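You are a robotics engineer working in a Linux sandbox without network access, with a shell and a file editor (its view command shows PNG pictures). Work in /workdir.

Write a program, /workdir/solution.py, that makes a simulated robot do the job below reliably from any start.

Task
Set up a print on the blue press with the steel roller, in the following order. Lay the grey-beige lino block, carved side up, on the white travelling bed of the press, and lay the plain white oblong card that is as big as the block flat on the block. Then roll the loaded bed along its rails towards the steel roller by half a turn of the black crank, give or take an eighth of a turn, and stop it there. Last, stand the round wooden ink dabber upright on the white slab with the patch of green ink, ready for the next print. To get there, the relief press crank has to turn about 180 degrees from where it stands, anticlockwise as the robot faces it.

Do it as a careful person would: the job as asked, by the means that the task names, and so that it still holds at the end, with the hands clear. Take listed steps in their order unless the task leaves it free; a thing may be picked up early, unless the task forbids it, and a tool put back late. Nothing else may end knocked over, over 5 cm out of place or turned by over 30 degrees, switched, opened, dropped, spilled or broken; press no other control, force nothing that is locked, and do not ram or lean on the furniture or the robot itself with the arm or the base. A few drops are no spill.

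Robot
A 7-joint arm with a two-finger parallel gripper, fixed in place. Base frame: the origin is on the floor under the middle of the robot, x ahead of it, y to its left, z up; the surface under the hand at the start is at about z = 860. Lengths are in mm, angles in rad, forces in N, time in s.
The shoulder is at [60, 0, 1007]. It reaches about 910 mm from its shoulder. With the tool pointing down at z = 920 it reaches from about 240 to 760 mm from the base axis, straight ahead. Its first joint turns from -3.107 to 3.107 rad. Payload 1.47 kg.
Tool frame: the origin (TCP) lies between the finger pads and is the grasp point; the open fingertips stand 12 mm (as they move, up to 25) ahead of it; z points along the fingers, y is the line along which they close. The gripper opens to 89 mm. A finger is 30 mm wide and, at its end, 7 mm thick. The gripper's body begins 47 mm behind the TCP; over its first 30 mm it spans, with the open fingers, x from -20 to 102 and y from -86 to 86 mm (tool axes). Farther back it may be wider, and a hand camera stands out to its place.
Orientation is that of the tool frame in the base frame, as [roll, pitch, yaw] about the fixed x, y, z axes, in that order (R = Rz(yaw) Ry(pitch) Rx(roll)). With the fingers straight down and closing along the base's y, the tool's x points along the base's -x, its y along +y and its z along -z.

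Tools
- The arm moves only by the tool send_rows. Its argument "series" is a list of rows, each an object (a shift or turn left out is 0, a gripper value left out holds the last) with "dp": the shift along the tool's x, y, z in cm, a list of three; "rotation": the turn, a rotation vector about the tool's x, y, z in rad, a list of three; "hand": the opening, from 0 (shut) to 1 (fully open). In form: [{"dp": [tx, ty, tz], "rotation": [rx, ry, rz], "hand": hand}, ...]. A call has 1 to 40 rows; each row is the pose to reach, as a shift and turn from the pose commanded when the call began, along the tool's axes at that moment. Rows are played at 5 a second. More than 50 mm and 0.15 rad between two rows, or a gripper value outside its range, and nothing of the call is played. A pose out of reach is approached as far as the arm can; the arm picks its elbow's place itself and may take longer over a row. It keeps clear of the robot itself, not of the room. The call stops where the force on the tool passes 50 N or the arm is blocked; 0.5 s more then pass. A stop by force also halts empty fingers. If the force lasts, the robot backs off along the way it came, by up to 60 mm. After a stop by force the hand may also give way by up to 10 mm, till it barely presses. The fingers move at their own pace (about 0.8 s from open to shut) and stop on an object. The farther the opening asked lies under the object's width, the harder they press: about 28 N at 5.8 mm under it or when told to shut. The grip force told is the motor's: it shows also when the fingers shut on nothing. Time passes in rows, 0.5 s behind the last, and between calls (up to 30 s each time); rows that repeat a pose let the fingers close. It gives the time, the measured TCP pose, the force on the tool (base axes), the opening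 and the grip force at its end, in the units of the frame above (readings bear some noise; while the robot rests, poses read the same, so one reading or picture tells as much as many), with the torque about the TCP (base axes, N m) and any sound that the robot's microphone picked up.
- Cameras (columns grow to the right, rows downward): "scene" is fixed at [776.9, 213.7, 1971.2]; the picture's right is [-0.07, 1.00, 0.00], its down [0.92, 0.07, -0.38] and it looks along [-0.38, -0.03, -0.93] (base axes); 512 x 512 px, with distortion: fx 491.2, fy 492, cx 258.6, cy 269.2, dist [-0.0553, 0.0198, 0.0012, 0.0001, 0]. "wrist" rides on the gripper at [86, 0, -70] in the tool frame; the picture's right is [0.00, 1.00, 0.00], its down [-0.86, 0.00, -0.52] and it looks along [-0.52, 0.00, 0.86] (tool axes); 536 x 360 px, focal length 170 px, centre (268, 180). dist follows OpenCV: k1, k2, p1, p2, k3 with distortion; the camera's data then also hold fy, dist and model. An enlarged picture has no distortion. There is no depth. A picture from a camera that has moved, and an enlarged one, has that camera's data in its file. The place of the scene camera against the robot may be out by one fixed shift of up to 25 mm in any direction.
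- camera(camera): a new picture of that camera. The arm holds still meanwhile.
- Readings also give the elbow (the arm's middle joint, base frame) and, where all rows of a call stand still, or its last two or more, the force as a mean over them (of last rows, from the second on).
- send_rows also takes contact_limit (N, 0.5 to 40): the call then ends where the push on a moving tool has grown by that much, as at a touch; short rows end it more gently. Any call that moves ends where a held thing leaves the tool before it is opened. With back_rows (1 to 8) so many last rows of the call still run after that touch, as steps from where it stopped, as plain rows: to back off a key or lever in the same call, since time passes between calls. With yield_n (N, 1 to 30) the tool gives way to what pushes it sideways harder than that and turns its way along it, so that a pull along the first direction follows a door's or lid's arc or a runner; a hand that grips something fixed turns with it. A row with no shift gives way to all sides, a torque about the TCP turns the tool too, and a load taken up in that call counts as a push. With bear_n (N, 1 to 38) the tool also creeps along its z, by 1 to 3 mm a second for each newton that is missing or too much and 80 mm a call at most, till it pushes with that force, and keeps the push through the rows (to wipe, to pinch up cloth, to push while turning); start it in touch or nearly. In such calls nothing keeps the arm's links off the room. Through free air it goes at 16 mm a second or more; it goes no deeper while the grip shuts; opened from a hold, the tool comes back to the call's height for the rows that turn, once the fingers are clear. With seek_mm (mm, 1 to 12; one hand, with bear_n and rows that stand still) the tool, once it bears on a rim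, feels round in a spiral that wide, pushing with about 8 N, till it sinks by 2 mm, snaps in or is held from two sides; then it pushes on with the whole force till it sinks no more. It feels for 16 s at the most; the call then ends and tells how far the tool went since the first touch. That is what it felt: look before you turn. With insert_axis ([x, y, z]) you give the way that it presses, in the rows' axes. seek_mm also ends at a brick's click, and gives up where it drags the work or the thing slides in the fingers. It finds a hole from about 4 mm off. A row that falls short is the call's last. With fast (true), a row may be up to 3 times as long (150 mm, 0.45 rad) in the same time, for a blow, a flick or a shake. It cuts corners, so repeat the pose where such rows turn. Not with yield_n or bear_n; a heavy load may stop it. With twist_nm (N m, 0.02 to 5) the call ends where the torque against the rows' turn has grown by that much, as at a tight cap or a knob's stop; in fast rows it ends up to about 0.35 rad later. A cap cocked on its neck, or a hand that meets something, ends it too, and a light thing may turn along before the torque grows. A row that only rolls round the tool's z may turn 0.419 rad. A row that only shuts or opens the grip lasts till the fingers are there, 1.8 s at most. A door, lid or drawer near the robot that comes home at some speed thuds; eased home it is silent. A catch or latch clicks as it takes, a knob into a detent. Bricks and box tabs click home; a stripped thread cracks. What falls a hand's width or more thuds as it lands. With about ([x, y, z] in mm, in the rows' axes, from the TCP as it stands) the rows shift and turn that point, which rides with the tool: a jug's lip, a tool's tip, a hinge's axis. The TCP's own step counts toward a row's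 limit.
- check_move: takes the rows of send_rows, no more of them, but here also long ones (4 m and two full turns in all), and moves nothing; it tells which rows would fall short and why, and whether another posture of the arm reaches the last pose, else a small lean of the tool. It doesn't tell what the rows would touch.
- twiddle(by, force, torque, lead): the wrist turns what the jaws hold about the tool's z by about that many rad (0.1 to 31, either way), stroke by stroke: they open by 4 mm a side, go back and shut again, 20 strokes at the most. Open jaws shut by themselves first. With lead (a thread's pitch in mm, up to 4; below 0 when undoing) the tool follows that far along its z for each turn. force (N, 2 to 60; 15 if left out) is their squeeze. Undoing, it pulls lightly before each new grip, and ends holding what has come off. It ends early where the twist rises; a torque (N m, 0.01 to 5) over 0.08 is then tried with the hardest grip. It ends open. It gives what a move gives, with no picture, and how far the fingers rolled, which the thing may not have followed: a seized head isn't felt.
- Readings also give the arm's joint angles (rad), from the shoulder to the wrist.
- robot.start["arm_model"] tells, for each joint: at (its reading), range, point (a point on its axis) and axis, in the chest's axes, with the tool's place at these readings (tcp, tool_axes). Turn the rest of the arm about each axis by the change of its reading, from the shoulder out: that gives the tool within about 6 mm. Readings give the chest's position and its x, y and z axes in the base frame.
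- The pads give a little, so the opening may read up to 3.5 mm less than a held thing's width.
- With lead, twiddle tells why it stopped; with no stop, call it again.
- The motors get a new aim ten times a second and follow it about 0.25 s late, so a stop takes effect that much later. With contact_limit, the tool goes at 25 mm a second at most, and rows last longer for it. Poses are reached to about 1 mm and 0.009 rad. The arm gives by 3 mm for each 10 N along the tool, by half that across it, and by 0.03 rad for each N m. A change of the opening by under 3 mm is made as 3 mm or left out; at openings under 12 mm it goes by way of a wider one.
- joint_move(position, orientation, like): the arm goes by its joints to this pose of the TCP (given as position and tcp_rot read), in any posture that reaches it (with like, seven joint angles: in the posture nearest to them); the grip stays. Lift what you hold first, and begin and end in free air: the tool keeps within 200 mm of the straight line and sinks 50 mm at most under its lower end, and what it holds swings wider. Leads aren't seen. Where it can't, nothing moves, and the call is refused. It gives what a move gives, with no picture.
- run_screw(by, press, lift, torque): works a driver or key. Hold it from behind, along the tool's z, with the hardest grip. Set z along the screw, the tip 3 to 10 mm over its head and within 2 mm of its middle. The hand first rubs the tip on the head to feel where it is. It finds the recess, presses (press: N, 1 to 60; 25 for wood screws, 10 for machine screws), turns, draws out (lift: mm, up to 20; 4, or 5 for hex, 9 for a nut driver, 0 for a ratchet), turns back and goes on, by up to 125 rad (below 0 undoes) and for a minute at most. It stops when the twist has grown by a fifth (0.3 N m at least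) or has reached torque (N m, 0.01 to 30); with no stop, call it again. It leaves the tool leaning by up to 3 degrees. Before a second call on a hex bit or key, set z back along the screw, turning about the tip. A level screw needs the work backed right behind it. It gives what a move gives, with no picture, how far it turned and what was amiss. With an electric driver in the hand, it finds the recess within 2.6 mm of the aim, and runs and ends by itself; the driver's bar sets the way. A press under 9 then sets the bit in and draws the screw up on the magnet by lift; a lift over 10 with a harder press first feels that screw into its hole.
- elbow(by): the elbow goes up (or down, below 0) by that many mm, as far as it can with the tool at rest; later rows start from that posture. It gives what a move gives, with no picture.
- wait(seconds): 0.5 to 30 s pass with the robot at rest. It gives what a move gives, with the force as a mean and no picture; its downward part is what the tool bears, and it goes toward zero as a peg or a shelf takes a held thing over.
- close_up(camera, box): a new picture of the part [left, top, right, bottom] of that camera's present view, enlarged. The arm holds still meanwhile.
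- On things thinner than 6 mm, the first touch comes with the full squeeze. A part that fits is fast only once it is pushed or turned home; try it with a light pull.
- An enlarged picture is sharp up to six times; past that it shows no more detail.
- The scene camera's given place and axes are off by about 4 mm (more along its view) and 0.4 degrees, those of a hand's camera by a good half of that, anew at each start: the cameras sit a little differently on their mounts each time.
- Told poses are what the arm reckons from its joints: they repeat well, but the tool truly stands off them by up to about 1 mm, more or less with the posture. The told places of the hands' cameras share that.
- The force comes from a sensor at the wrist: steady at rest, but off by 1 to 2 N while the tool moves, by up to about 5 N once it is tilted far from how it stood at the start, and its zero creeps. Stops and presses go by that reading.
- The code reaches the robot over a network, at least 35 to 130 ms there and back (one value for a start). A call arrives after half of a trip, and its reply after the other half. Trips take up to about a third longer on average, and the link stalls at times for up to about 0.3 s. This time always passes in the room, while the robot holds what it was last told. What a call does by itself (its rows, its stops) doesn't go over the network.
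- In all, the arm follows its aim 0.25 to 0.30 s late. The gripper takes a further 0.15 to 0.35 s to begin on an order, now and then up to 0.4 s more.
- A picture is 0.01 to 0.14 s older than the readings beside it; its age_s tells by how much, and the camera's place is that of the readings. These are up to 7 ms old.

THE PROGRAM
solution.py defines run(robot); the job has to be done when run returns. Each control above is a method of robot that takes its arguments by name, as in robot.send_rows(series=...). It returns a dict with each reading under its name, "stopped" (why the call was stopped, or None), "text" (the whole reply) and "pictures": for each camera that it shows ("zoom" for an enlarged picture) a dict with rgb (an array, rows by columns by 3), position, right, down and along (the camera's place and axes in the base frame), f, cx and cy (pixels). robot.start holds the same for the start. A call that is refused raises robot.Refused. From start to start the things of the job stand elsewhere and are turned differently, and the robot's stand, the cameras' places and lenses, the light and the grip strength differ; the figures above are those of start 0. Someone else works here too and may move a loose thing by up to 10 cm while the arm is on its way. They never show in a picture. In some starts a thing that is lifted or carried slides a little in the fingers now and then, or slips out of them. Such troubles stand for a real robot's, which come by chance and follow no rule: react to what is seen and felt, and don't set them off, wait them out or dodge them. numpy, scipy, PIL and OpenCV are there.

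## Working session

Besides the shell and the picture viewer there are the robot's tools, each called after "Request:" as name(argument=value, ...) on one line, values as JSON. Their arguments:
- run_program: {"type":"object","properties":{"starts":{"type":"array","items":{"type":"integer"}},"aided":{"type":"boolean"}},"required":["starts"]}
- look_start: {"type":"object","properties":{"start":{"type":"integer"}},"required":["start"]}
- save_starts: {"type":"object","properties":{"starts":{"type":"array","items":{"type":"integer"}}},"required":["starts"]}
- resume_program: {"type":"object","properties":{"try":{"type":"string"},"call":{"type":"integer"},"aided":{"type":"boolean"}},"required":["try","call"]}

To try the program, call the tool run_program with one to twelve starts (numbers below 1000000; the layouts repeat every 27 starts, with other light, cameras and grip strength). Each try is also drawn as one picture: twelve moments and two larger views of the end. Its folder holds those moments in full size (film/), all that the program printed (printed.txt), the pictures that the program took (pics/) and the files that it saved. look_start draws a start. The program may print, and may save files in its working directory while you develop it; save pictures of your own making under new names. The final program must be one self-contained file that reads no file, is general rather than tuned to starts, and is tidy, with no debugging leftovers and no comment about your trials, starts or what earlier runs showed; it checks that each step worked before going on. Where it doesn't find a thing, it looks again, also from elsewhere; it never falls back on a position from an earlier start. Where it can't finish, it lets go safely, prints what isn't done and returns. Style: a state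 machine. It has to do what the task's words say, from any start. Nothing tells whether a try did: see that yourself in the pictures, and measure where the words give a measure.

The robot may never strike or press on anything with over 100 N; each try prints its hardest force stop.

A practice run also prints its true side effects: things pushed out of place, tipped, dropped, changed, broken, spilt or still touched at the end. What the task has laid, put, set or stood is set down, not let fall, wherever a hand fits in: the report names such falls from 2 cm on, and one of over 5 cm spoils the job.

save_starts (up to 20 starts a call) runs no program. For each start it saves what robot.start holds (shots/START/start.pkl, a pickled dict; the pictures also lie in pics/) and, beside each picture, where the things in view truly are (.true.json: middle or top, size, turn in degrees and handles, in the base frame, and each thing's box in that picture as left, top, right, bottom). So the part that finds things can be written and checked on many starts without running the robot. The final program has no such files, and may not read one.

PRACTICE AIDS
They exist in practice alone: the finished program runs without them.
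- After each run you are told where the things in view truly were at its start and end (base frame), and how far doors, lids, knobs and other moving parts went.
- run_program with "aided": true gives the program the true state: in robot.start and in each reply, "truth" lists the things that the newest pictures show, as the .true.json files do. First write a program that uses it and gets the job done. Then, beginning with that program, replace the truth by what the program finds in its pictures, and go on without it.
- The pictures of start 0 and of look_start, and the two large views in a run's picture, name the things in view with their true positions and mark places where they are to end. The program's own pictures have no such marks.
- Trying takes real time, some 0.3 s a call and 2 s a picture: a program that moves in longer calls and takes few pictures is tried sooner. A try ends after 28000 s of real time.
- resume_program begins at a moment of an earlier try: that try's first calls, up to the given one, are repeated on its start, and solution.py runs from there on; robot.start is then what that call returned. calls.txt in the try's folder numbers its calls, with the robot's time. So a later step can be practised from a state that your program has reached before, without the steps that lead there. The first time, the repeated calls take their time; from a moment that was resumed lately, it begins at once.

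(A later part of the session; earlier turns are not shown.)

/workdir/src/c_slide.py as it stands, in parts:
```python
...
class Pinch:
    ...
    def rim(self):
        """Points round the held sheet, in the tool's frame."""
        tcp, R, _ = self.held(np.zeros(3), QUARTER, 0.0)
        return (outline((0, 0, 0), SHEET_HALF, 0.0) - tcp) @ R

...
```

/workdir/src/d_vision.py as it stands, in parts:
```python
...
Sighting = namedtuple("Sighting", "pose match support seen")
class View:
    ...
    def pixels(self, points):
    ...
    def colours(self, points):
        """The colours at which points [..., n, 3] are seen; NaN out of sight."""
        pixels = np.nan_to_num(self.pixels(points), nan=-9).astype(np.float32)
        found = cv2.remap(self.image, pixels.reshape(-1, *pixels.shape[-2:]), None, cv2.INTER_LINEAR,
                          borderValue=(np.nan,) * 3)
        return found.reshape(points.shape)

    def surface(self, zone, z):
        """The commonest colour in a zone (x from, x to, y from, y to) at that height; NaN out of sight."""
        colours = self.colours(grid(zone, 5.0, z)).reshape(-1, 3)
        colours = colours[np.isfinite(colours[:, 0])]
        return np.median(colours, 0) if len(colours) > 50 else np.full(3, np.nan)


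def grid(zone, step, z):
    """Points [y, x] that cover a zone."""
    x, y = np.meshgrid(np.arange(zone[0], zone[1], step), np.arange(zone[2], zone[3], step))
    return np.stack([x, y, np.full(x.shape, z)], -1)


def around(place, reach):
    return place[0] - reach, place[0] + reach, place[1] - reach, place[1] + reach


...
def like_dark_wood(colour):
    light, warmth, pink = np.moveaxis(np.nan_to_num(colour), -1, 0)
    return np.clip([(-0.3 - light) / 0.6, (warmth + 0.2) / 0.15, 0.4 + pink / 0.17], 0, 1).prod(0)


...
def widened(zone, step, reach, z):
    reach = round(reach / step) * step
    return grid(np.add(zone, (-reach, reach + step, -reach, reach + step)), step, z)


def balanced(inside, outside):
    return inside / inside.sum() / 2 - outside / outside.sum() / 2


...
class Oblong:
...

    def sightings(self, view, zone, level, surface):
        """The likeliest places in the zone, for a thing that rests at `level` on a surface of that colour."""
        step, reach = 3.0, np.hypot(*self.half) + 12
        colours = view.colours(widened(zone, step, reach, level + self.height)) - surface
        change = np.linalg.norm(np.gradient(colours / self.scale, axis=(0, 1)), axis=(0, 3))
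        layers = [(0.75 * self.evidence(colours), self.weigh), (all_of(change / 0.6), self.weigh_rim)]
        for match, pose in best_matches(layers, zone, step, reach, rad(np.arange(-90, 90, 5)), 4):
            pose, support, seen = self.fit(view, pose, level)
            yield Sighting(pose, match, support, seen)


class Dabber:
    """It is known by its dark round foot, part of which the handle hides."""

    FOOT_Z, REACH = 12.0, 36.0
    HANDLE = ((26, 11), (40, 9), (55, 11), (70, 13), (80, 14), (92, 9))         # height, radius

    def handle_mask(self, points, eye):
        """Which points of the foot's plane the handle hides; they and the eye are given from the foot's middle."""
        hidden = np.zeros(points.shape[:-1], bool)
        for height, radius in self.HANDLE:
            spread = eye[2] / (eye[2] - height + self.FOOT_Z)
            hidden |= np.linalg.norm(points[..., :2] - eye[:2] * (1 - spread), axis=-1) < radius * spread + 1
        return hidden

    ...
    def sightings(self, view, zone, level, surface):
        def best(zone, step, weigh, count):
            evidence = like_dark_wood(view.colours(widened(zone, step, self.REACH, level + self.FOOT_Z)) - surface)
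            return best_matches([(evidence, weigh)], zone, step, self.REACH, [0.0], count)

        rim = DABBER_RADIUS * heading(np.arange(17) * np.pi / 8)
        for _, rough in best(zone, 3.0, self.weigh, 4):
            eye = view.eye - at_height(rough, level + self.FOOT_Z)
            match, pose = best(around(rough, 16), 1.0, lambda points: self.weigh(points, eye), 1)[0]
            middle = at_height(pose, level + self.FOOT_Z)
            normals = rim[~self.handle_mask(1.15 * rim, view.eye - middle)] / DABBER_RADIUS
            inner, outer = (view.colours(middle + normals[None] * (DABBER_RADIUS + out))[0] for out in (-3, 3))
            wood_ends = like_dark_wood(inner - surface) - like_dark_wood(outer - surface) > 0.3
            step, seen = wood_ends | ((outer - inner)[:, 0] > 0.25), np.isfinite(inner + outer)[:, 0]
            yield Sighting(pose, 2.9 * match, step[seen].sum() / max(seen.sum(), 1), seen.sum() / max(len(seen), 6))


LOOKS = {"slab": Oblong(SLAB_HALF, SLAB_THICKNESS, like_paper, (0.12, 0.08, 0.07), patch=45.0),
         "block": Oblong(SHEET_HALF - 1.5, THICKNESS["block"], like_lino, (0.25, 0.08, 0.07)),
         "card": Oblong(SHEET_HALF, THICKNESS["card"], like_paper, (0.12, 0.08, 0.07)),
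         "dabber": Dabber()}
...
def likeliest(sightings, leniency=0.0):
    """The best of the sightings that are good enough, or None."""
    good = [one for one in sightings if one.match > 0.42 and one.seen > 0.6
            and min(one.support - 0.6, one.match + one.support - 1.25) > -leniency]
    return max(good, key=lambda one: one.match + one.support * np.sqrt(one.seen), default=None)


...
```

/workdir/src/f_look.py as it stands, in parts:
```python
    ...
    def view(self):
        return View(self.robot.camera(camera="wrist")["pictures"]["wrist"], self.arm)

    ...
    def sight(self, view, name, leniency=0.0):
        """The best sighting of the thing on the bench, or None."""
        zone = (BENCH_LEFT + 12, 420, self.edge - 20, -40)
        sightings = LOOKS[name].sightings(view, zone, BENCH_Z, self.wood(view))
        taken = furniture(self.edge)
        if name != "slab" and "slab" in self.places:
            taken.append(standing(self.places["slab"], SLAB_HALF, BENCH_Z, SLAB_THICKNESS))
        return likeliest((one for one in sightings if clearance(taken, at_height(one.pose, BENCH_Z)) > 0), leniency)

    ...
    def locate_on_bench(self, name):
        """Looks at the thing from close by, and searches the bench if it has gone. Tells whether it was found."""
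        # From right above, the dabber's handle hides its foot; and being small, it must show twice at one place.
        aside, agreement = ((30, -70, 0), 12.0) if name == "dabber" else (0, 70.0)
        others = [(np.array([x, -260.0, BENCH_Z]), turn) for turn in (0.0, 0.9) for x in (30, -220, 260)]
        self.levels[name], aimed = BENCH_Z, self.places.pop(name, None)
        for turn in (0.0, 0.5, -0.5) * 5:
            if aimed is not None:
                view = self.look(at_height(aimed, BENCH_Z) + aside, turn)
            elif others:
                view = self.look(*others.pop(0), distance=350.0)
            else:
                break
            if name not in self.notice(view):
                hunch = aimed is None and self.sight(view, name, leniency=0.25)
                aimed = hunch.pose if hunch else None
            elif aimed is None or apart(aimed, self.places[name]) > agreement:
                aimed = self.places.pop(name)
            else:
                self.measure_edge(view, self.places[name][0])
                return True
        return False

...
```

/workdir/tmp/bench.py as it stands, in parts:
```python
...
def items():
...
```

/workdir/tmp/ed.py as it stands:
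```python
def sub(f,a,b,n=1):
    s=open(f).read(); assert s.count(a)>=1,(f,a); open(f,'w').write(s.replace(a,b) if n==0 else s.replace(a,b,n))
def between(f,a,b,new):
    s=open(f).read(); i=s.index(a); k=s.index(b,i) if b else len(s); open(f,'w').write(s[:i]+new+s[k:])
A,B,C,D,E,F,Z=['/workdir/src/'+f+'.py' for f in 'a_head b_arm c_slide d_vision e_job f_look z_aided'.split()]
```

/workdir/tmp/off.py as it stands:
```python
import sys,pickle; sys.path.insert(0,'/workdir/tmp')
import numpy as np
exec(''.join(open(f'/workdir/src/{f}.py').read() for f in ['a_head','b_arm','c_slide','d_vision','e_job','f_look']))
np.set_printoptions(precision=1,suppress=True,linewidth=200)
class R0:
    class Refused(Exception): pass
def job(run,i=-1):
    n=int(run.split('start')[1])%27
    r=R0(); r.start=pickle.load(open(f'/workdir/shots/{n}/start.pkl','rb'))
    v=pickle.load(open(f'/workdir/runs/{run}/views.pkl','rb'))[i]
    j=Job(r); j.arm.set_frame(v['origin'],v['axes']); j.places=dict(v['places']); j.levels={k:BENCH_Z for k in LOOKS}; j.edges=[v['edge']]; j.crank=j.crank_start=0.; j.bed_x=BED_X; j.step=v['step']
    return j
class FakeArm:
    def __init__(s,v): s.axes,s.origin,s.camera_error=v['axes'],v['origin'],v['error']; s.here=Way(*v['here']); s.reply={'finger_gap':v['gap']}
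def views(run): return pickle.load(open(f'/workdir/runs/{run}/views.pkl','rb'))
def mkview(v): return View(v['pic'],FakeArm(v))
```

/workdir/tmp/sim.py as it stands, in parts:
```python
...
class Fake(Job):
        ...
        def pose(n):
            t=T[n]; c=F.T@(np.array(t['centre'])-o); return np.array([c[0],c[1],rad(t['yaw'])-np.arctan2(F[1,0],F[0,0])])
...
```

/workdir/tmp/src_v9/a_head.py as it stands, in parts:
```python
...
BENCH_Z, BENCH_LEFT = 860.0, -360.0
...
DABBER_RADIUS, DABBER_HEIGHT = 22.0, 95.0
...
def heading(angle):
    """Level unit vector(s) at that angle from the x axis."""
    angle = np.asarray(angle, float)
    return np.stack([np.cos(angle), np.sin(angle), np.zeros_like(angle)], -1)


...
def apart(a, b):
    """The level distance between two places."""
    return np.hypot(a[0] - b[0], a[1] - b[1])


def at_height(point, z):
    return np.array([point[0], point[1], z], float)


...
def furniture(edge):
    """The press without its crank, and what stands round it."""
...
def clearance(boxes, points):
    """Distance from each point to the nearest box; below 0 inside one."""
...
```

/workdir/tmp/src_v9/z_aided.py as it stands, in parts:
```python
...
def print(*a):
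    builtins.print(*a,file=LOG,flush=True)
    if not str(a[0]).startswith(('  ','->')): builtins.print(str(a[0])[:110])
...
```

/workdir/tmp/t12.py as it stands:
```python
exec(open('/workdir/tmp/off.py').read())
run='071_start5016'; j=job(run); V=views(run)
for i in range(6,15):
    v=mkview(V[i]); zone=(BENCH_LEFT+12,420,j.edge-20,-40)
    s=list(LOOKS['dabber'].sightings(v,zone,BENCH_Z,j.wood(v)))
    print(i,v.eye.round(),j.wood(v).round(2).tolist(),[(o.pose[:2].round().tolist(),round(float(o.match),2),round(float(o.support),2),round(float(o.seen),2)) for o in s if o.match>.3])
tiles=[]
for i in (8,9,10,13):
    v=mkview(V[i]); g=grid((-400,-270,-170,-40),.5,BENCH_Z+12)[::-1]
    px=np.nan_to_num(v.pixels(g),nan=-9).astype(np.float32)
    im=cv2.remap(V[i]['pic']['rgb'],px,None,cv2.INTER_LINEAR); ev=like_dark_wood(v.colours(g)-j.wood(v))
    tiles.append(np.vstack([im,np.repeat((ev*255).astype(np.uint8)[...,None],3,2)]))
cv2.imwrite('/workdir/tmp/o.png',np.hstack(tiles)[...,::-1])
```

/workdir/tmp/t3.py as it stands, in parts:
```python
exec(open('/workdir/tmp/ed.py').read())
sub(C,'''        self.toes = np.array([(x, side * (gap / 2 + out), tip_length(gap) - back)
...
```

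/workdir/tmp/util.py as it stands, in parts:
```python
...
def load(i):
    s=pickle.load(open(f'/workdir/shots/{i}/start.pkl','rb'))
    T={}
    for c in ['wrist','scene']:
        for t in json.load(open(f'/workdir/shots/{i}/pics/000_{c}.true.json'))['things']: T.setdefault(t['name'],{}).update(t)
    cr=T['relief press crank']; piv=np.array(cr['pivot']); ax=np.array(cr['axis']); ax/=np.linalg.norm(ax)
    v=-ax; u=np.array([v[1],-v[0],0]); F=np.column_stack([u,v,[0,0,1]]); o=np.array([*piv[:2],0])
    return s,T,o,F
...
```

View /workdir/tmp/o.png

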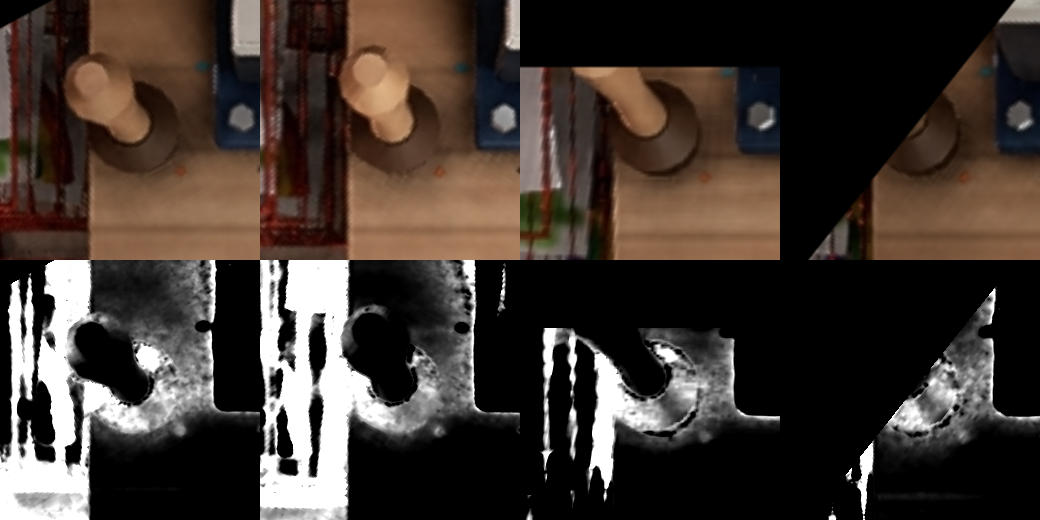

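```bash
cd /workdir; cat > tmp/mkdab.py <<'E'
exec(open('/workdir/tmp/off.py').read())
import glob,os,json
out=[]
for d in sorted(glob.glob('/workdir/runs/*')):
    run=os.path.basename(d)
    if int(run[:3])<30 or not os.path.exists(d+'/views.pkl'): continue
    try: V=views(run)
    except Exception: continue
    if not V or 'error' not in V[0] or 'find_press' not in V[0]['calls']: continue
    n=int(run.split('start')[1]); tj=json.load(open(glob.glob(f'/workdir/shots/{n%27}/pics/*scene*.true.json')[0]))
    tj=tj if isinstance(tj,list) else next(v for v in tj.values() if isinstance(v,list))
    t=[x for x in tj if x['name']=='ink dabber']
    last=V[-1]
    if t: c=(last['axes'].T@(np.array(t[0]['centre'])-last['origin']))[:2]
    else:
        k=[v['places']['dabber'] for v in V if 'dabber' in v['places']]
        if not k: continue
        c=k[0][:2]
    for i,v in enumerate(V):
        if 'move_dabber' in v['calls']: break
        if 'look' in v['calls'] and 'close_view' not in v['calls'] and ('locate_on_bench' in v['calls'] or 'survey_bench' in v['calls']):
            if 'find_dabber' in v['calls'] or 'survey_bench' in v['calls'] or i%4==0:
                w=dict(v); w.update(run=run,i=i,true=c,layout=n%27); w.pop('truth'); out.append(w)
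pickle.dump(out,open('/workdir/tmp/dab.pkl','wb')); print(len(out))
E
python tmp/mkdab.py; nproc
cat > tmp/evdab.py <<'E'
exec(open('/workdir/tmp/off.py').read())
from multiprocessing import Pool
cv2.setNumThreads(1)
Ds=pickle.load(open('/workdir/tmp/dab.pkl','rb'))
def one(w):
    v=mkview(w); wood=v.surface((BENCH_LEFT+10,430,-350,-125),BENCH_Z); e=-378
    s=[o for o in LOOKS['dabber'].sightings(v,(BENCH_LEFT+12,420,e-20,-40),BENCH_Z,wood) if clearance(furniture(e),at_height(o.pose,BENCH_Z))>0]
    return v.eye,s
with Pool(8) as p: Rs=p.map(one,Ds)
rows=[]; fp=[]
for w,(eye,s) in zip(Ds,Rs):
    aimed=apart(eye,w['true'])<130 and eye[2]<1220
    b=likeliest(s)
    if b is not None and apart(b.pose,w['true'])>10 and apart(b.pose,eye)<1.3*(eye[2]-BENCH_Z): fp.append((w['run'],w['i'],b.pose[:2].round().tolist(),round(apart(b.pose,w['true'])),round(float(b.match),2),round(float(b.support),2),aimed))
    if aimed:
        g=[o for o in s if apart(o.pose,w['true'])<10]
        o=max(g,key=lambda o:o.match+o.support) if g else None
        rows.append((w['layout'],w['run'],w['i'],o and o.match or 0,o and o.support or 0,apart(o.pose,w['true']) if o else 99,b is not None and apart(b.pose,w['true'])<10))
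print('aimed',len(rows),'missed',sum(not r[6] for r in rows),'false',len(fp),'median err',np.median([r[5] for r in rows]).round(1),np.percentile([r[5] for r in rows],90).round(1))
for L in range(27):
    r=[x for x in rows if x[0]==L]
    if r and min(x[3]+x[4] for x in r)<1.55: print(L,len(r),sorted((round(float(x[3]),2),round(float(x[4]),2)) for x in r)[:7])
for f in fp[:int(sys.argv[1]) if len(sys.argv)>1 else 20]: print(f)
E
time python tmp/evdab.py 25
```

```text
575
2
aimed 201 missed 19 false 22 median err 1.5 5.0
9 15 [(0.0, 0.0), (0.0, 0.0), (0.0, 0.0), (0.0, 0.0), (0.0, 0.0), (0.65, 1.0), (0.97, 1.0)]
11 12 [(0.0, 0.0), (0.0, 0.0), (0.8, 0.69), (0.84, 0.77), (0.84, 0.93), (0.87, 0.86), (0.91, 1.0)]
12 9 [(0.0, 0.0), (0.0, 0.0), (0.91, 0.93), (0.91, 1.0), (0.95, 1.0), (0.96, 1.0), (1.05, 1.0)]
16 13 [(0.0, 0.0), (0.0, 0.0), (0.0, 0.0), (0.0, 0.0), (0.0, 0.0), (0.0, 0.0), (0.0, 0.0)]
18 7 [(0.62, 0.69), (0.63, 0.77), (0.85, 1.0), (0.88, 0.92), (0.93, 1.0), (1.0, 1.0), (1.03, 1.0)]
20 7 [(0.68, 0.75), (0.73, 0.69), (0.76, 0.92), (0.78, 0.79), (0.78, 0.79), (0.81, 0.77), (0.82, 0.85)]
21 4 [(0.46, 0.75), (0.55, 0.69), (0.63, 0.92), (0.64, 1.0)]
('030_start1122', 27, [-145.0, -177.0], 10, 0.92, 1.0, np.False_)
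('030_start2013', 27, [-142.0, -178.0], 13, 0.72, 1.0, np.False_)
('031_start2034', 12, [-271.0, -218.0], 18, 0.57, 0.8, np.False_)
('031_start2034', 25, [-351.0, -245.0], 76, 0.71, 0.93, np.True_)
('031_start2034', 29, [-352.0, -245.0], 77, 0.61, 0.86, np.True_)
('031_start2038', 16, [-294.0, -286.0], 15, 0.74, 0.8, np.False_)
('035_start3031', 10, [432.0, -98.0], 722, 0.58, 0.77, np.False_)
('047_start3039', 29, [-134.0, -181.0], 20, 0.55, 0.82, np.False_)
('047_start3041', 8, [-270.0, -162.0], 23, 0.71, 0.92, np.False_)
('047_start3046', 16, [-260.0, -226.0], 12, 0.59, 0.82, np.False_)
('057_start2060', 8, [-258.0, -332.0], 10, 0.59, 0.73, np.False_)
('057_start2060', 12, [-257.0, -334.0], 11, 0.69, 0.86, np.False_)
('057_start2060', 44, [434.0, -87.0], 744, 0.6, 0.73, np.False_)
('057_start2064', 16, [-81.0, -156.0], 57, 0.87, 0.92, np.True_)
('057_start2064', 20, [-81.0, -157.0], 56, 0.8, 0.83, np.True_)
('057_start2068', 8, [-242.0, -142.0], 11, 0.68, 0.86, np.False_)
('060_start5002', 22, [435.0, -99.0], 725, 0.63, 0.73, np.False_)
('060_start5008', 20, [-296.0, -285.0], 11, 0.66, 0.86, np.False_)
('060_start5010', 30, [-139.0, -177.0], 15, 0.64, 1.0, np.False_)
('071_start5012', 8, [-274.0, -159.0], 18, 0.57, 1.0, np.False_)
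('071_start5012', 12, [-279.0, -160.0], 13, 0.84, 0.92, np.False_)
('071_start5017', 16, [-262.0, -225.0], 10, 0.64, 0.91, np.False_)
real	0m8.007s
user	0m14.239s
sys	0m0.680s
```

```bash
cd /workdir; python - <<'E'
exec(open('tmp/ed.py').read())
sub(D,'''            evidence = like_dark_wood(view.colours(widened(zone, step, self.REACH, level + self.FOOT_Z)) - surface)
''','''            points = widened(zone, step, self.REACH, level + self.FOOT_Z)
            evidence = like_dark_wood(view.colours(points) - surface) * (points[..., 0] > BENCH_LEFT)
''')
sub(D,'''            inner, outer = (view.colours(''','''            normals = normals[middle[0] + (DABBER_RADIUS + 3) * normals[:, 0] > BENCH_LEFT]
            inner, outer = (view.colours(''')
E
python - <<'E'
import pickle,numpy as np
D=pickle.load(open('/workdir/tmp/dab.pkl','rb'))
# use the program's own confirmed place as truth where the dabber had been moved
import collections
by=collections.defaultdict(list)
for w in D: by[w['run']].append(w)
for run,ws in by.items():
    V=pickle.load(open(f'/workdir/runs/{run}/views.pkl','rb'))
    k=[(i,v['places']['dabber'][:2]) for i,v in enumerate(V) if 'move_dabber' in v['calls'] and 'dabber' in v['places']]
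    if k and np.linalg.norm(k[0][1]-ws[0]['true'])>10:
        print(run,ws[0]['true'].round(),k[0][1].round())
        for w in ws:
            if 'survey_bench' not in w['calls']: w['drop']=True
pickle.dump([w for w in D if 'drop' not in w],open('/workdir/tmp/dab.pkl','wb'))
E
python tmp/evdab.py 30
```

```text
aimed 201 missed 18 false 27 median err 1.5 5.0
9 15 [(0.0, 0.0), (0.0, 0.0), (0.0, 0.0), (0.0, 0.0), (0.0, 0.0), (0.65, 1.0), (0.97, 1.0)]
11 12 [(0.0, 0.0), (0.0, 0.0), (0.66, 0.85), (0.84, 0.77), (0.84, 0.93), (0.87, 0.86), (0.91, 1.0)]
12 9 [(0.0, 0.0), (0.0, 0.0), (0.91, 0.93), (0.91, 1.0), (0.95, 1.0), (0.96, 1.0), (1.05, 1.0)]
16 13 [(0.0, 0.0), (0.0, 0.0), (0.0, 0.0), (0.0, 0.0), (0.0, 0.0), (0.0, 0.0), (0.0, 0.0)]
18 7 [(0.62, 0.69), (0.63, 0.77), (0.85, 1.0), (0.88, 0.92), (0.93, 1.0), (1.0, 1.0), (1.03, 1.0)]
21 4 [(0.55, 0.54), (0.56, 0.69), (0.73, 0.77), (0.73, 0.77)]
('030_start1122', 27, [-145.0, -177.0], 10, 0.92, 1.0, np.False_)
('030_start2013', 27, [-142.0, -178.0], 13, 0.72, 1.0, np.False_)
('031_start2034', 12, [-271.0, -218.0], 18, 0.57, 0.8, np.False_)
('031_start2034', 22, [-346.0, -244.0], 71, 0.85, 1.0, np.False_)
('031_start2034', 23, [-349.0, -245.0], 74, 0.58, 0.89, np.True_)
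('031_start2034', 24, [-346.0, -244.0], 71, 0.86, 1.0, np.False_)
('031_start2034', 25, [-349.0, -245.0], 74, 0.75, 1.0, np.True_)
('031_start2034', 26, [-349.0, -245.0], 74, 0.6, 0.89, np.True_)
('031_start2034', 29, [-348.0, -245.0], 73, 0.68, 1.0, np.True_)
('031_start2034', 30, [-348.0, -246.0], 74, 0.66, 0.89, np.True_)
('031_start2038', 16, [-294.0, -286.0], 15, 0.74, 0.8, np.False_)
('035_start3031', 10, [432.0, -98.0], 722, 0.58, 0.77, np.False_)
('047_start3039', 29, [-134.0, -181.0], 20, 0.55, 0.82, np.False_)
('047_start3041', 8, [-270.0, -162.0], 23, 0.71, 0.92, np.False_)
('047_start3046', 16, [-260.0, -226.0], 12, 0.59, 0.82, np.False_)
('057_start2060', 8, [-258.0, -332.0], 10, 0.59, 0.73, np.False_)
('057_start2060', 12, [-257.0, -334.0], 11, 0.69, 0.86, np.False_)
('057_start2060', 44, [434.0, -87.0], 744, 0.6, 0.73, np.False_)
('057_start2064', 16, [-81.0, -156.0], 57, 0.87, 0.92, np.True_)
('057_start2064', 20, [-81.0, -157.0], 56, 0.8, 0.83, np.True_)
('057_start2068', 8, [-242.0, -142.0], 11, 0.68, 0.86, np.False_)
('060_start5002', 22, [435.0, -99.0], 725, 0.63, 0.73, np.False_)
('060_start5008', 20, [-296.0, -285.0], 11, 0.66, 0.86, np.False_)
('060_start5010', 30, [-139.0, -177.0], 15, 0.64, 1.0, np.False_)
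('071_start5012', 8, [-274.0, -159.0], 18, 0.57, 1.0, np.False_)
('071_start5012', 12, [-279.0, -160.0], 13, 0.84, 0.92, np.False_)
('071_start5017', 16, [-262.0, -225.0], 10, 0.64, 0.91, np.False_)
```

```bash
cd /workdir; cat > tmp/t13.py <<'E'
exec(open('/workdir/tmp/off.py').read())
Ds=pickle.load(open('/workdir/tmp/dab.pkl','rb')); d=LOOKS['dabber']; rows=[]; tiles=[]
for w in Ds:
    v=mkview(w)
    if not(apart(v.eye,w['true'])<130 and v.eye[2]<1220): continue
    wood=v.surface((BENCH_LEFT+10,430,-350,-125),BENCH_Z)
    o=max(d.sightings(v,around(w['true'],4),BENCH_Z,wood),key=lambda o:o.match)
    if o.match<.4 or apart(o.pose,w['true'])>10: continue
    m=at_height(o.pose,872); n=heading(np.arange(32)*np.pi/16); n=n[~d.handle_mask(1.15*22*n,v.eye-m)&(m[0]+26*n[:,0]>-360)]
    prof=np.array([np.nanmedian(v.colours(m+n[None]*r)[0]-wood,0) for r in (16,19,21,23,25,28,32)])
    rows.append((w['layout'],w['run'],w['i'],o.match,o.support,prof))
    g=grid(around(m,50),.8,872)[::-1]; tiles.append((o.match+o.support,cv2.remap(w['pic']['rgb'],np.nan_to_num(v.pixels(g),nan=-9).astype(np.float32),None,cv2.INTER_LINEAR)[:124,:124]))
np.set_printoptions(precision=2)
for r in sorted(rows,key=lambda r:r[3]+r[4])[:10]: print(r[:3],round(float(r[3]),2),round(float(r[4]),2),r[5][:,0],r[5][[1,5],1],r[5][[1,5],2])
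P=np.array([r[5] for r in rows]); print(np.percentile(P[:,:,0],[2,50,98],axis=0)); print(np.percentile(P[:,5,0]-P[:,1,0],[0,2,10,50]))
tiles.sort(key=lambda t:t[0]); t=[x[1] for x in tiles]; t=t[:10]+t[10::len(t)//11][:10]
cv2.imwrite('/workdir/tmp/o.png',np.vstack([np.hstack(t[:10]),np.hstack(t[10:20])])[...,::-1])
E
python tmp/t13.py
```

```text
(21, '071_start5016', 9) 0.53 0.54 [-1.07 -1.08 -0.97 -0.84 -0.67 -0.56 -0.54] [0.34 0.13] [0.07 0.02]
(21, '071_start5016', 8) 0.56 0.69 [-1.31 -1.28 -1.32 -1.16 -0.78 -0.76 -0.71] [0.37 0.15] [0.1  0.03]
(18, '057_start2070', 36) 0.62 0.69 [-1.12 -1.09 -1.05 -0.74 -0.54 -0.42 -0.36] [0.25 0.13] [0.08 0.04]
(18, '057_start2070', 32) 0.63 0.69 [-1.05 -0.99 -0.92 -0.67 -0.52 -0.44 -0.35] [0.27 0.12] [0.07 0.03]
(21, '047_start3045', 23) 0.71 0.77 [-1.19 -1.21 -1.04 -1.   -0.77 -0.68 -0.64] [0.31 0.19] [0.12 0.03]
(21, '047_start3045', 7) 0.72 0.77 [-1.19 -1.18 -1.01 -0.89 -0.82 -0.72 -0.64] [0.29 0.18] [0.08 0.04]
(11, '031_start2036', 16) 0.8 0.69 [-1.36 -1.08 -0.99 -0.7  -0.59 -0.41 -0.31] [0.29 0.17] [0.08 0.05]
(9, '031_start2034', 16) 0.65 1.0 [-1.14 -1.26 -1.31 -0.8  -0.6  -0.52 -0.38] [0.43 0.24] [0.12 0.06]
(15, '047_start3039', 16) 0.83 0.86 [-1.01 -1.06 -1.1  -1.32 -0.73 -0.65 -0.4 ] [0.25 0.14] [0.11 0.01]
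(16, '047_start3040', 7) 0.87 0.85 [-1.12 -1.18 -1.04 -0.61 -0.47 -0.42 -0.32] [0.39 0.15] [0.09 0.01]
[[-1.29 -1.31 -1.33 -1.15 -0.75 -0.66 -0.55]
 [-1.11 -1.13 -1.03 -0.64 -0.48 -0.42 -0.3 ]
 [-0.92 -0.94 -0.8  -0.42 -0.22 -0.17 -0.08]]
[0.4  0.51 0.61 0.73]
```

View /workdir/tmp/o.png

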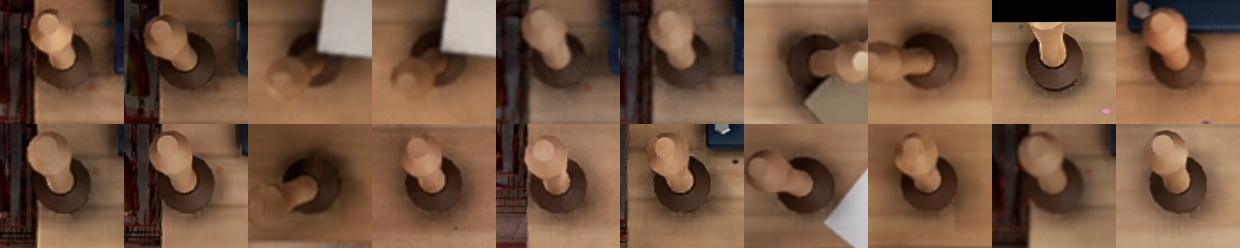

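```bash
cd /workdir; python - <<'E'
s=open('tmp/evdab.py').read()
s=s.replace("at_height(o.pose,BENCH_Z))>0]","at_height(o.pose,BENCH_Z))>14]")
s=s.replace("Ds=pickle.load(open('/workdir/tmp/dab.pkl','rb'))","Ds=[w for w in pickle.load(open('/workdir/tmp/dab.pkl','rb')) if w['run'] not in ('031_start2034','057_start2064')]")
s=s.replace("        rows.append(","        if o is not None: rows.append(")
s=s.replace("<1.55:","<1.6:").replace("[:7]","[:4]")
s+='''
neg=sorted([(round(float(o.match+o.support),2),round(float(o.match),2),w['run'],w['i'],o.pose[:2].round().tolist()) for w,(eye,s) in zip(Ds,Rs) for o in s if apart(o.pose,w['true'])>110 and o.seen>.6 and o.match>.42 and apart(o.pose,eye)<1.3*(eye[2]-BENCH_Z)],reverse=True)
print('neg',neg[:4])
'''
open('tmp/evdab.py','w').write(s)
E
cp src/d_vision.py tmp/dv.bak
for p in "0.3 0.6 -3 3" "0.3 0.6 -4 5" "0.5 0.55 -4 5" "0.6 0.45 -4 5"; do set -- $p; cp tmp/dv.bak src/d_vision.py
sed -i "s|np.clip(\[(-0.3 - light) / 0.6,|np.clip([(-$1 - light) / $2,|; s|for out in (-3, 3))|for out in ($3, $4))|; s|(DABBER_RADIUS + 3) \* normals|(DABBER_RADIUS + $4) * normals|" src/d_vision.py; echo "== $p"; python tmp/evdab.py 0; done
```

```text
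== 0.3 0.6 -3 3
aimed 179 missed 1 false 14 median err 1.4 2.6
11 10 [(0.66, 0.85), (0.84, 0.77), (0.84, 0.93), (0.87, 0.86)]
18 7 [(0.62, 0.69), (0.63, 0.77), (0.85, 1.0), (0.88, 0.92)]
21 4 [(0.55, 0.54), (0.56, 0.69), (0.73, 0.77), (0.73, 0.77)]
neg [(1.38, 0.61, '060_start5002', 24, [423.0, -97.0]), (1.34, 0.56, '071_start5012', 31, [24.0, -152.0]), (1.33, 0.62, '031_start2038', 23, [-24.0, -201.0]), (1.3, 0.53, '035_start3025', 33, [20.0, -149.0])]
== 0.3 0.6 -4 5
aimed 179 missed 2 false 18 median err 1.4 2.6
18 7 [(0.62, 0.92), (0.63, 0.92), (0.85, 1.0), (0.88, 1.0)]
21 4 [(0.55, 0.67), (0.56, 0.75), (0.73, 0.67), (0.73, 0.75)]
neg [(1.53, 0.53, '035_start3025', 33, [20.0, -149.0]), (1.47, 0.47, '035_start3026', 8, [423.0, -187.0]), (1.42, 0.63, '031_start2038', 20, [-26.0, -200.0]), (1.4, 0.62, '031_start2038', 23, [-24.0, -201.0])]
== 0.5 0.55 -4 5
aimed 179 missed 2 false 18 median err 1.3 2.5
3 7 [(0.71, 0.86), (0.79, 0.93), (0.88, 1.0), (0.98, 0.92)]
8 7 [(0.6, 1.0), (0.61, 1.0), (0.93, 1.0), (0.96, 0.92)]
18 7 [(0.62, 0.92), (0.7, 0.85), (0.91, 0.92), (0.92, 0.92)]
20 7 [(0.72, 0.64), (0.77, 0.82), (1.01, 0.91), (1.03, 0.91)]
21 4 [(0.57, 0.58), (0.61, 0.67), (0.77, 0.67), (0.77, 0.83)]
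neg [(1.49, 0.71, '031_start2038', 23, [-23.0, -200.0]), (1.48, 0.56, '031_start2038', 20, [44.0, -173.0]), (1.46, 0.67, '031_start2038', 20, [-24.0, -200.0]), (1.38, 0.5, '035_start3025', 33, [21.0, -149.0])]
== 0.6 0.45 -4 5
aimed 178 missed 2 false 20 median err 1.4 2.8
8 7 [(0.52, 1.0), (0.53, 1.0), (0.87, 1.0), (0.91, 0.92)]
15 10 [(0.79, 0.79), (0.88, 1.0), (0.89, 1.0), (0.91, 1.0)]
18 7 [(0.71, 0.77), (0.72, 0.85), (0.87, 0.92), (0.9, 0.92)]
20 7 [(0.67, 0.64), (0.71, 0.64), (0.98, 0.91), (0.99, 0.91)]
21 4 [(0.55, 0.64), (0.63, 0.67), (0.79, 0.83), (0.8, 0.67)]
neg [(1.53, 0.75, '031_start2038', 23, [-22.0, -200.0]), (1.43, 0.58, '031_start2038', 20, [43.0, -173.0]), (1.42, 0.7, '031_start2038', 20, [-23.0, -200.0]), (1.37, 0.5, '035_start3025', 33, [21.0, -149.0])]
```

```bash
cd /workdir; cp tmp/dv.bak src/d_vision.py; sed -i "s|for out in (-3, 3))|for out in (-4, 5))|; s|(DABBER_RADIUS + 3) \* normals|(DABBER_RADIUS + 5) * normals|" src/d_vision.py
cat > tmp/t14.py <<'E'
exec(open('/workdir/tmp/off.py').read())
Ds=[w for w in pickle.load(open('/workdir/tmp/dab.pkl','rb')) if w['run'] not in ('031_start2034','057_start2064')]
np.set_printoptions(precision=2); pos=[];neg=[]; e=-378
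for w in Ds:
    v=mkview(w); wood=v.surface((BENCH_LEFT+10,430,-350,-125),BENCH_Z)
    for o in LOOKS['dabber'].sightings(v,(BENCH_LEFT+12,420,e-20,-40),BENCH_Z,wood):
        if clearance(furniture(e),at_height(o.pose,BENCH_Z))<14 or o.seen<.6 or o.match<.4 or apart(o.pose,v.eye)>1.3*(v.eye[2]-860): continue
        c=v.colours(np.array([[at_height(o.pose,860+h) for h in (30,40,55,70,80,90)]]))[0]-wood
        d=apart(o.pose,w['true'])
        if d<6: pos.append((o.match,o.support,c,apart(v.eye,w['true'])<130,w['run'],w['i']))
        elif d>110 and o.match+o.support>1.1: neg.append((o.match,o.support,c,w['run'],w['i'],o.pose[:2]))
P=np.array([p[2] for p in pos]); print(len(P))
for k in range(3): print(np.nanpercentile(P[...,k],[1,5,50,99],axis=0))
for n in sorted(neg,key=lambda n:-n[0]-n[1])[:14]: print(round(float(n[0]),2),round(float(n[1]),2),n[3:5],n[5].round(),n[2][:,0],n[2][:,1])
pickle.dump((pos,neg),open('/workdir/tmp/pn.pkl','wb'))
E
python tmp/t14.py
```

```text
638
[[-0.89 -0.84 -0.84 -0.83 -0.52 -0.41]
 [-0.65 -0.59 -0.6  -0.65 -0.32 -0.26]
 [-0.29 -0.27 -0.24 -0.15 -0.06 -0.07]
 [-0.03  0.04  0.12  0.14  0.17  0.28]]
[[ 0.07  0.05 -0.   -0.02 -0.02 -0.06]
 [ 0.12  0.1   0.03  0.02  0.01 -0.  ]
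 [ 0.23  0.22  0.21  0.16  0.09  0.08]
 [ 0.47  0.48  0.51  0.5   0.3   0.22]]
[[-0.02 -0.02 -0.03 -0.03 -0.03 -0.04]
 [-0.   -0.01 -0.02 -0.02 -0.02 -0.01]
 [ 0.03  0.03  0.02  0.02  0.02  0.02]
 [ 0.09  0.08  0.08  0.08  0.08  0.07]]
0.53 1.0 ('035_start3025', 33) [  20. -149.] [nan nan nan nan nan nan] [nan nan nan nan nan nan]
0.47 1.0 ('035_start3026', 8) [ 423. -187.] [nan nan nan nan nan nan] [nan nan nan nan nan nan]
0.63 0.79 ('031_start2038', 20) [ -26. -200.] [-1.77 -1.86 -2.1  -2.04 -2.07 -2.04] [0.41 0.42 0.49 0.36 0.26 0.26]
0.59 0.82 ('057_start2060', 8) [ 426. -188.] [nan nan nan nan nan nan] [nan nan nan nan nan nan]
0.62 0.79 ('031_start2038', 23) [ -24. -201.] [-1.92 -2.06 -2.04 -1.78 -1.75 -1.7 ] [0.37 0.44 0.42 0.24 0.22 0.16]
0.47 0.91 ('057_start2060', 8) [ 424. -180.] [nan nan nan nan nan nan] [nan nan nan nan nan nan]
0.53 0.82 ('060_start5011', 8) [ 426. -191.] [nan nan nan nan nan nan] [nan nan nan nan nan nan]
0.56 0.79 ('071_start5012', 31) [  24. -152.] [-0.01 -0.2  -0.04 -0.12   nan   nan] [-0.06  0.13  0.04  0.08   nan   nan]
0.49 0.85 ('057_start2074', 6) [425. -87.] [-0.92  0.27 -0.68 -0.48 -0.47   nan] [ 0.06 -0.56 -0.04  0.02  0.04   nan]
0.48 0.86 ('035_start3023', 25) [  20. -152.] [-0.02 -0.1    nan   nan   nan   nan] [-0.04  0.03   nan   nan   nan   nan]
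0.61 0.7 ('057_start2060', 46) [425. -95.] [-1.23   nan   nan   nan   nan   nan] [0.24  nan  nan  nan  nan  nan]
0.6 0.7 ('031_start2038', 19) [426. -92.] [-1.14   nan   nan   nan   nan   nan] [0.22  nan  nan  nan  nan  nan]
0.52 0.77 ('031_start2038', 22) [ -24. -175.] [-0.91 -0.88 -0.88 -0.83 -0.69 -0.74] [0.29 0.28 0.28 0.22 0.16 0.21]
0.5 0.79 ('031_start2038', 20) [  48. -171.] [-1.78 -1.76 -1.67 -1.33 -1.02 -0.32] [ 0.23  0.23  0.18  0.1   0.11 -0.02]
```

```bash
cd /workdir; python - <<'E'
exec(open('tmp/ed.py').read())
between(D,'''            normals = rim[~self''','''

LOOKS = ''','''            normals = rim[~self.handle_mask(1.15 * rim, view.eye - middle)] / DABBER_RADIUS
            normals = normals[middle[0] + (DABBER_RADIUS + 5) * normals[:, 0] > BENCH_LEFT]
            inner, outer = (view.colours(middle + normals[None] * (DABBER_RADIUS + out))[0] for out in (-4, 5))
            wood_ends = like_dark_wood(inner - surface) - like_dark_wood(outer - surface) > 0.3
            step, seen = wood_ends | ((outer - inner)[:, 0] > 0.18), np.isfinite(inner + outer)[:, 0]
            light, warmth, _ = view.colours(at_height(pose, level + self.KNOB_Z)[None, None])[0, 0] - surface
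            match *= 3.3 if light > -0.65 and warmth > -0.15 else 1.8
            yield Sighting(pose, match, step[seen].sum() / max(seen.sum(), 1), seen.sum() / max(len(seen), 6))
''')
sub(D,'''    """It is known by its dark round foot, part of which the handle hides."""

    FOOT_Z, REACH = 12.0, 36.0''','''    """It is known by its dark round foot, part of which the handle hides, and by the pale knob over it."""

    FOOT_Z, KNOB_Z, REACH = 12.0, 85.0, 36.0''')
sub(F,'''        taken = furniture(self.edge)
''','''        taken, room = furniture(self.edge), 14.0 if name == "dabber" else 0.0
''')
sub(F,'''        return likeliest((one for one in sightings if clearance(taken, at_height(one.pose, BENCH_Z)) > 0), leniency)''',
'''        return likeliest((one for one in sightings if clearance(taken, at_height(one.pose, BENCH_Z)) > room), leniency)''')
E
python tmp/evdab.py 24; python tmp/t12.py | cut -c70-
```

```text
aimed 179 missed 1 false 12 median err 1.4 2.5
11 10 [(0.5, 0.92), (0.52, 1.0), (0.95, 1.0), (0.99, 0.86)]
15 10 [(0.45, 0.87), (0.97, 1.0), (0.98, 1.0), (1.02, 1.0)]
21 4 [(0.63, 0.67), (0.64, 0.92), (0.83, 0.67), (0.83, 0.83)]
('030_start1122', 27, [-145.0, -177.0], 10, 0.57, 1.0, np.False_)
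('030_start2013', 27, [-142.0, -178.0], 13, 0.45, 1.0, np.False_)
('031_start2036', 20, [-174.0, -208.0], 10, 0.69, 1.0, np.True_)
('031_start2036', 21, [-149.0, -176.0], 30, 0.62, 0.77, np.True_)
('047_start3041', 8, [-270.0, -162.0], 23, 0.44, 1.0, np.False_)
('057_start2060', 8, [-258.0, -332.0], 10, 0.67, 0.8, np.False_)
('057_start2060', 12, [-257.0, -334.0], 11, 0.43, 0.86, np.False_)
('057_start2074', 8, [-256.0, -214.0], 11, 0.67, 0.8, np.False_)
('060_start5010', 30, [-138.0, -180.0], 17, 0.43, 1.0, np.False_)
('071_start5012', 12, [-279.0, -160.0], 13, 0.52, 1.0, np.False_)
('071_start5016', 6, [422.0, -90.0], 755, 0.51, 0.93, np.False_)
('071_start5016', 12, [422.0, -88.0], 755, 0.49, 0.85, np.False_)
neg [(1.44, 0.51, '071_start5016', 6, [422.0, -90.0]), (1.43, 0.57, '031_start2038', 20, [48.0, -171.0]), (1.34, 0.55, '031_start2038', 23, [49.0, -171.0]), (1.34, 0.49, '071_start5016', 12, [422.0, -88.0])]
99999776482582] [([-326.0, -108.0], 0.56, 0.81, 1.0), ([422.0, -90.0], 0.51, 0.93, 1.0), ([-326.0, -108.0], 0.56, 0.81, 1.0)]
99999776482582] [([-312.0, -95.0], 0.32, 0.75, 0.8)]
999999776482582] [([-310.0, -95.0], 0.59, 0.83, 1.0), ([-334.0, -105.0], 0.64, 0.92, 1.0)]
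[([-334.0, -105.0], 0.63, 0.67, 1.0), ([-308.0, -95.0], 0.41, 0.85, 1.0)]
999999776482582] [([-338.0, -103.0], 0.33, 0.5, 1.0)]
999999776482582] []
999999776482582] [([422.0, -88.0], 0.5, 0.92, 1.0)]
([415.0, -87.0], 0.44, 0.64, 1.0)]
82] []
```

```bash
cd /workdir; python - <<'E'
exec(open('tmp/ed.py').read())
sub(D,'''            step, seen = wood_ends | ((outer - inner)[:, 0] > 0.18), np.isfinite(inner + outer)[:, 0]
''','''            step = (wood_ends | ((outer - inner)[:, 0] > 0.18)) & ((inner - surface)[:, 0] < -0.7)
            seen = np.isfinite(inner + outer)[:, 0]
''')
sub(F,'''        zone = (BENCH_LEFT + 12, 420, self.edge - 20, -40)
''','''        right, room = (385.0, 14.0) if name == "dabber" else (420.0, 0.0)
        zone = (BENCH_LEFT + 12, right, self.edge - 20, -40)
''')
sub(F,'''        taken, room = furniture(self.edge), 14.0 if name == "dabber" else 0.0
''','''        taken = furniture(self.edge)
''')
E
sed -i 's/(BENCH_LEFT+12,420,/(BENCH_LEFT+12,385,/' tmp/evdab.py tmp/t12.py
cp src/d_vision.py tmp/dv.bak
for p in "0.3 0.6" "0.45 0.55" ; do set -- $p; cp tmp/dv.bak src/d_vision.py
sed -i "s|np.clip(\[(-0.3 - light) / 0.6,|np.clip([(-$1 - light) / $2,|" src/d_vision.py; echo "== $p"; python tmp/evdab.py 0; python tmp/t12.py | sed 's/.*\] \[(/(/' | sed -n 3,4p; done
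```

```text
== 0.3 0.6
aimed 179 missed 3 false 8 median err 1.4 2.5
11 10 [(0.5, 0.77), (0.52, 0.77), (0.95, 1.0), (0.99, 0.86)]
15 10 [(0.45, 0.87), (0.97, 1.0), (0.98, 1.0), (1.02, 1.0)]
18 7 [(0.7, 0.77), (0.72, 0.77), (0.97, 1.0), (1.0, 0.92)]
21 4 [(0.63, 0.58), (0.64, 0.92), (0.83, 0.67), (0.83, 0.83)]
neg [(1.43, 0.57, '031_start2038', 20, [48.0, -171.0]), (1.34, 0.55, '031_start2038', 23, [49.0, -171.0]), (1.27, 0.65, '031_start2038', 18, [-25.0, -178.0]), (1.15, 0.61, '031_start2038', 19, [-26.0, -175.0])]
([-310.0, -95.0], 0.59, 0.75, 1.0), ([-334.0, -105.0], 0.64, 0.92, 1.0)]
([-334.0, -105.0], 0.63, 0.58, 1.0), ([-308.0, -95.0], 0.41, 0.77, 1.0)]
== 0.45 0.55
aimed 179 missed 1 false 12 median err 1.3 2.5
3 7 [(0.84, 0.71), (0.97, 0.71), (1.05, 0.85), (1.15, 0.85)]
8 7 [(0.78, 0.75), (0.79, 0.69), (1.13, 0.69), (1.15, 0.77)]
11 10 [(0.54, 0.77), (0.56, 0.77), (1.03, 0.86), (1.05, 0.85)]
15 10 [(0.42, 0.92), (1.04, 1.0), (1.05, 0.92), (1.06, 1.0)]
18 7 [(0.71, 0.85), (0.77, 0.77), (1.04, 1.0), (1.06, 1.0)]
20 7 [(0.89, 0.64), (0.96, 0.73), (1.18, 0.91), (1.21, 0.91)]
21 4 [(0.65, 0.67), (0.68, 0.67), (0.88, 0.67), (0.88, 0.92)]
neg [(1.3, 0.59, '031_start2038', 23, [46.0, -172.0]), (1.22, 0.6, '031_start2038', 19, [-26.0, -175.0]), (1.21, 0.57, '060_start5001', 26, [17.0, -151.0]), (1.21, 0.43, '031_start2038', 23, [-23.0, -200.0])]
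([-310.0, -94.0], 0.62, 0.75, 1.0), ([-333.0, -105.0], 0.68, 0.67, 1.0), ([-332.0, -109.0], 0.52, 0.75, 1.0)]
([-334.0, -105.0], 0.65, 0.58, 1.0), ([-308.0, -95.0], 0.41, 0.77, 1.0)]
```

```bash
cd /workdir; cp tmp/dv.bak src/d_vision.py; python - <<'E'
exec(open('tmp/ed.py').read())
between(D,'''    def handle_mask(self''','''    def sightings(self, view, zone, level, surface):
        def best''','''    def off_handle(self, points, eye):
        """How far points of the foot's plane lie outside the handle's image; all is given from the foot's middle."""
        spreads = [(eye[2] / (eye[2] - height + self.FOOT_Z), radius) for height, radius in self.HANDLE]
        return np.min([np.linalg.norm(points[..., :2] - eye[:2] * (1 - spread), axis=-1) - radius * spread
                       for spread, radius in spreads], 0)

    def weigh(self, points, eye=None):
        out = np.linalg.norm(points, axis=-1) - DABBER_RADIUS
        off = np.inf if eye is None else self.off_handle(points, eye)
        return balanced((out < -0.5) & (out > -12) & (off > 1), (out < 8) & ((out > 0.5) & (off > 1) | (off < -2)))

''')
sub(D,"rim[~self.handle_mask(1.15 * rim, view.eye - middle)]","rim[self.off_handle(1.15 * rim, view.eye - middle) > 1]")
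E
cp src/d_vision.py tmp/dv.bak
for p in "0.3 0.6" "0.4 0.6" ; do set -- $p; cp tmp/dv.bak src/d_vision.py
sed -i "s|np.clip(\[(-0.3 - light) / 0.6,|np.clip([(-$1 - light) / $2,|" src/d_vision.py; echo "== $p"; python tmp/evdab.py 0; python tmp/t12.py | sed 's/.*\] \[(/(/' | sed -n 3,4p; done
```

```text
== 0.3 0.6
aimed 179 missed 5 false 7 median err 1.3 2.3
11 10 [(0.17, 0.73), (0.34, 0.69), (1.02, 0.86), (1.09, 0.86)]
15 10 [(0.61, 0.79), (1.1, 1.0), (1.12, 1.0), (1.18, 0.92)]
18 7 [(0.68, 0.46), (0.7, 0.85), (1.1, 1.0), (1.12, 1.0)]
21 4 [(0.83, 0.67), (0.92, 0.83), (1.11, 0.83), (1.11, 0.92)]
neg [(1.19, 0.55, '060_start5001', 26, [17.0, -151.0]), (1.03, 0.46, '057_start2072', 43, [27.0, -155.0]), (1.03, 0.46, '047_start3041', 25, [23.0, -153.0]), (0.93, 0.63, '031_start2038', 18, [-8.0, -162.0])]
([-328.0, -107.0], 0.61, 0.77, 1.0), ([-334.0, -104.0], 0.92, 0.83, 1.0), ([-332.0, -109.0], 0.57, 0.75, 1.0)]
([-333.0, -105.0], 0.83, 0.67, 1.0), ([-310.0, -93.0], 0.31, 0.46, 1.0), ([-364.0, -112.0], 0.32, 0.75, 1.0)]
== 0.4 0.6
aimed 179 missed 3 false 8 median err 1.2 2.4
8 7 [(0.82, 0.69), (0.82, 0.75), (1.11, 1.0), (1.18, 0.69)]
11 10 [(0.3, 0.62), (0.53, 0.64), (1.08, 0.86), (1.11, 0.85)]
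15 10 [(0.58, 0.79), (1.09, 1.0), (1.11, 1.0), (1.15, 0.92)]
18 7 [(0.64, 0.85), (0.76, 0.77), (1.09, 1.0), (1.11, 1.0)]
21 4 [(0.81, 0.67), (0.92, 0.83), (1.11, 0.92), (1.12, 0.83)]
neg [(1.2, 0.56, '060_start5001', 26, [17.0, -151.0]), (1.04, 0.47, '057_start2072', 43, [27.0, -155.0]), (1.02, 0.45, '047_start3041', 25, [23.0, -153.0]), (1.01, 0.63, '031_start2038', 19, [-26.0, -173.0])]
([-328.0, -107.0], 0.6, 0.77, 1.0), ([-334.0, -104.0], 0.92, 0.83, 1.0), ([-332.0, -109.0], 0.54, 0.75, 1.0)]
([-333.0, -105.0], 0.81, 0.67, 1.0), ([-310.0, -88.0], 0.34, 0.38, 1.0), ([-364.0, -112.0], 0.31, 0.75, 1.0)]
```

```bash
cd /workdir; python - <<'E'
exec(open('tmp/ed.py').read())
sub(F,'''        others = [(np.array([x, -260.0, BENCH_Z]), turn) for turn in (0.0, 0.9) for x in (30, -220, 260)]
''','''        others = [(np.array([x, y, BENCH_Z]), turn)
                  for y, turn in ((-260, 0.0), (-170, -0.4), (-260, 0.9)) for x in (30, -240, 260)]
''')
sub(F,"(0.0, 0.5, -0.5) * 5","(0.0, 0.5, -0.5) * 8")
E
cat > tmp/t15.py <<'E'
exec(open('/workdir/tmp/off.py').read())
import glob,os
A=[];B=[];N=[]
for d in sorted(glob.glob('/workdir/runs/*')):
    run=os.path.basename(d)
    if int(run[:3])<30 or not os.path.exists(d+'/views.pkl'): continue
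    try: V=views(run)
    except Exception: continue
    for i,w in enumerate(V):
        c=w.get('calls',[])
        if c[:3]==['view','look','locate_dabber']:
            v=mkview(w); wood=v.surface((BENCH_LEFT+10,430,-350,-125),BENCH_Z); slab=w['places']['slab']
            s=list(LOOKS['dabber'].sightings(v,around(slab,65),868,wood)); o=max(s,key=lambda o:o.match+o.support)
            A.append((round(float(o.match+o.support),2),round(float(o.match),2),round(float(o.seen),2),round(apart(o.pose,slab)),likeliest(s) is not None,run))
        if c[:3]==['view','has_moved','move_dabber'] and 'dabber' in w['places']:
            v=mkview(w); wood=v.surface((BENCH_LEFT+10,430,-350,-125),BENCH_Z); p=w['places']['dabber']
            o=max(LOOKS['dabber'].sightings(v,around(p,6),860,wood),key=lambda o:o.match)
            B.append((round(float(o.support),2),round(float(o.seen),2),round(apart(o.pose,p),1),round(float(o.match),2),run))
            for dx in ((45,0,0),(0,-60,0),(20,-20,0)):
                q=p+dx; o=max(LOOKS['dabber'].sightings(v,around(q,6),860,wood),key=lambda o:o.match)
                N.append(o.seen<.3 or (o.support>.5 and apart(o.pose,q)<6))
print(len(A),sorted(A)[:6],max(a[3] for a in A)); print(len(B),sorted(B)[:6]); print([b for b in B if b[2]>=5]); print('unnoticed moves',sum(N),len(N))
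E
python tmp/t15.py
```

```text
69 [(0.01, 0.01, 1.0, 84, False, '057_start2072'), (0.02, 0.02, 1.0, 59, False, '057_start2066'), (0.15, 0.01, 1.0, 73, False, '057_start2060'), (0.3, 0.09, 0.93, 101, False, '031_start2032'), (1.2, 0.59, 1.0, 4, False, '047_start3039'), (1.21, 0.59, 1.0, 4, False, '030_start2009')] 101
70 [(0.5, 1.0, np.float64(0.0), 1.21, '035_start3032'), (0.54, 1.0, np.float64(2.2), 0.69, '060_start5003'), (0.62, 1.0, np.float64(1.0), 1.13, '057_start2060'), (0.62, 1.0, np.float64(1.4), 1.09, '047_start3044'), (0.64, 1.0, np.float64(2.2), 1.05, '057_start2060'), (0.67, 1.0, np.float64(1.4), 1.05, '035_start3029')]
[]
unnoticed moves 0 210
```

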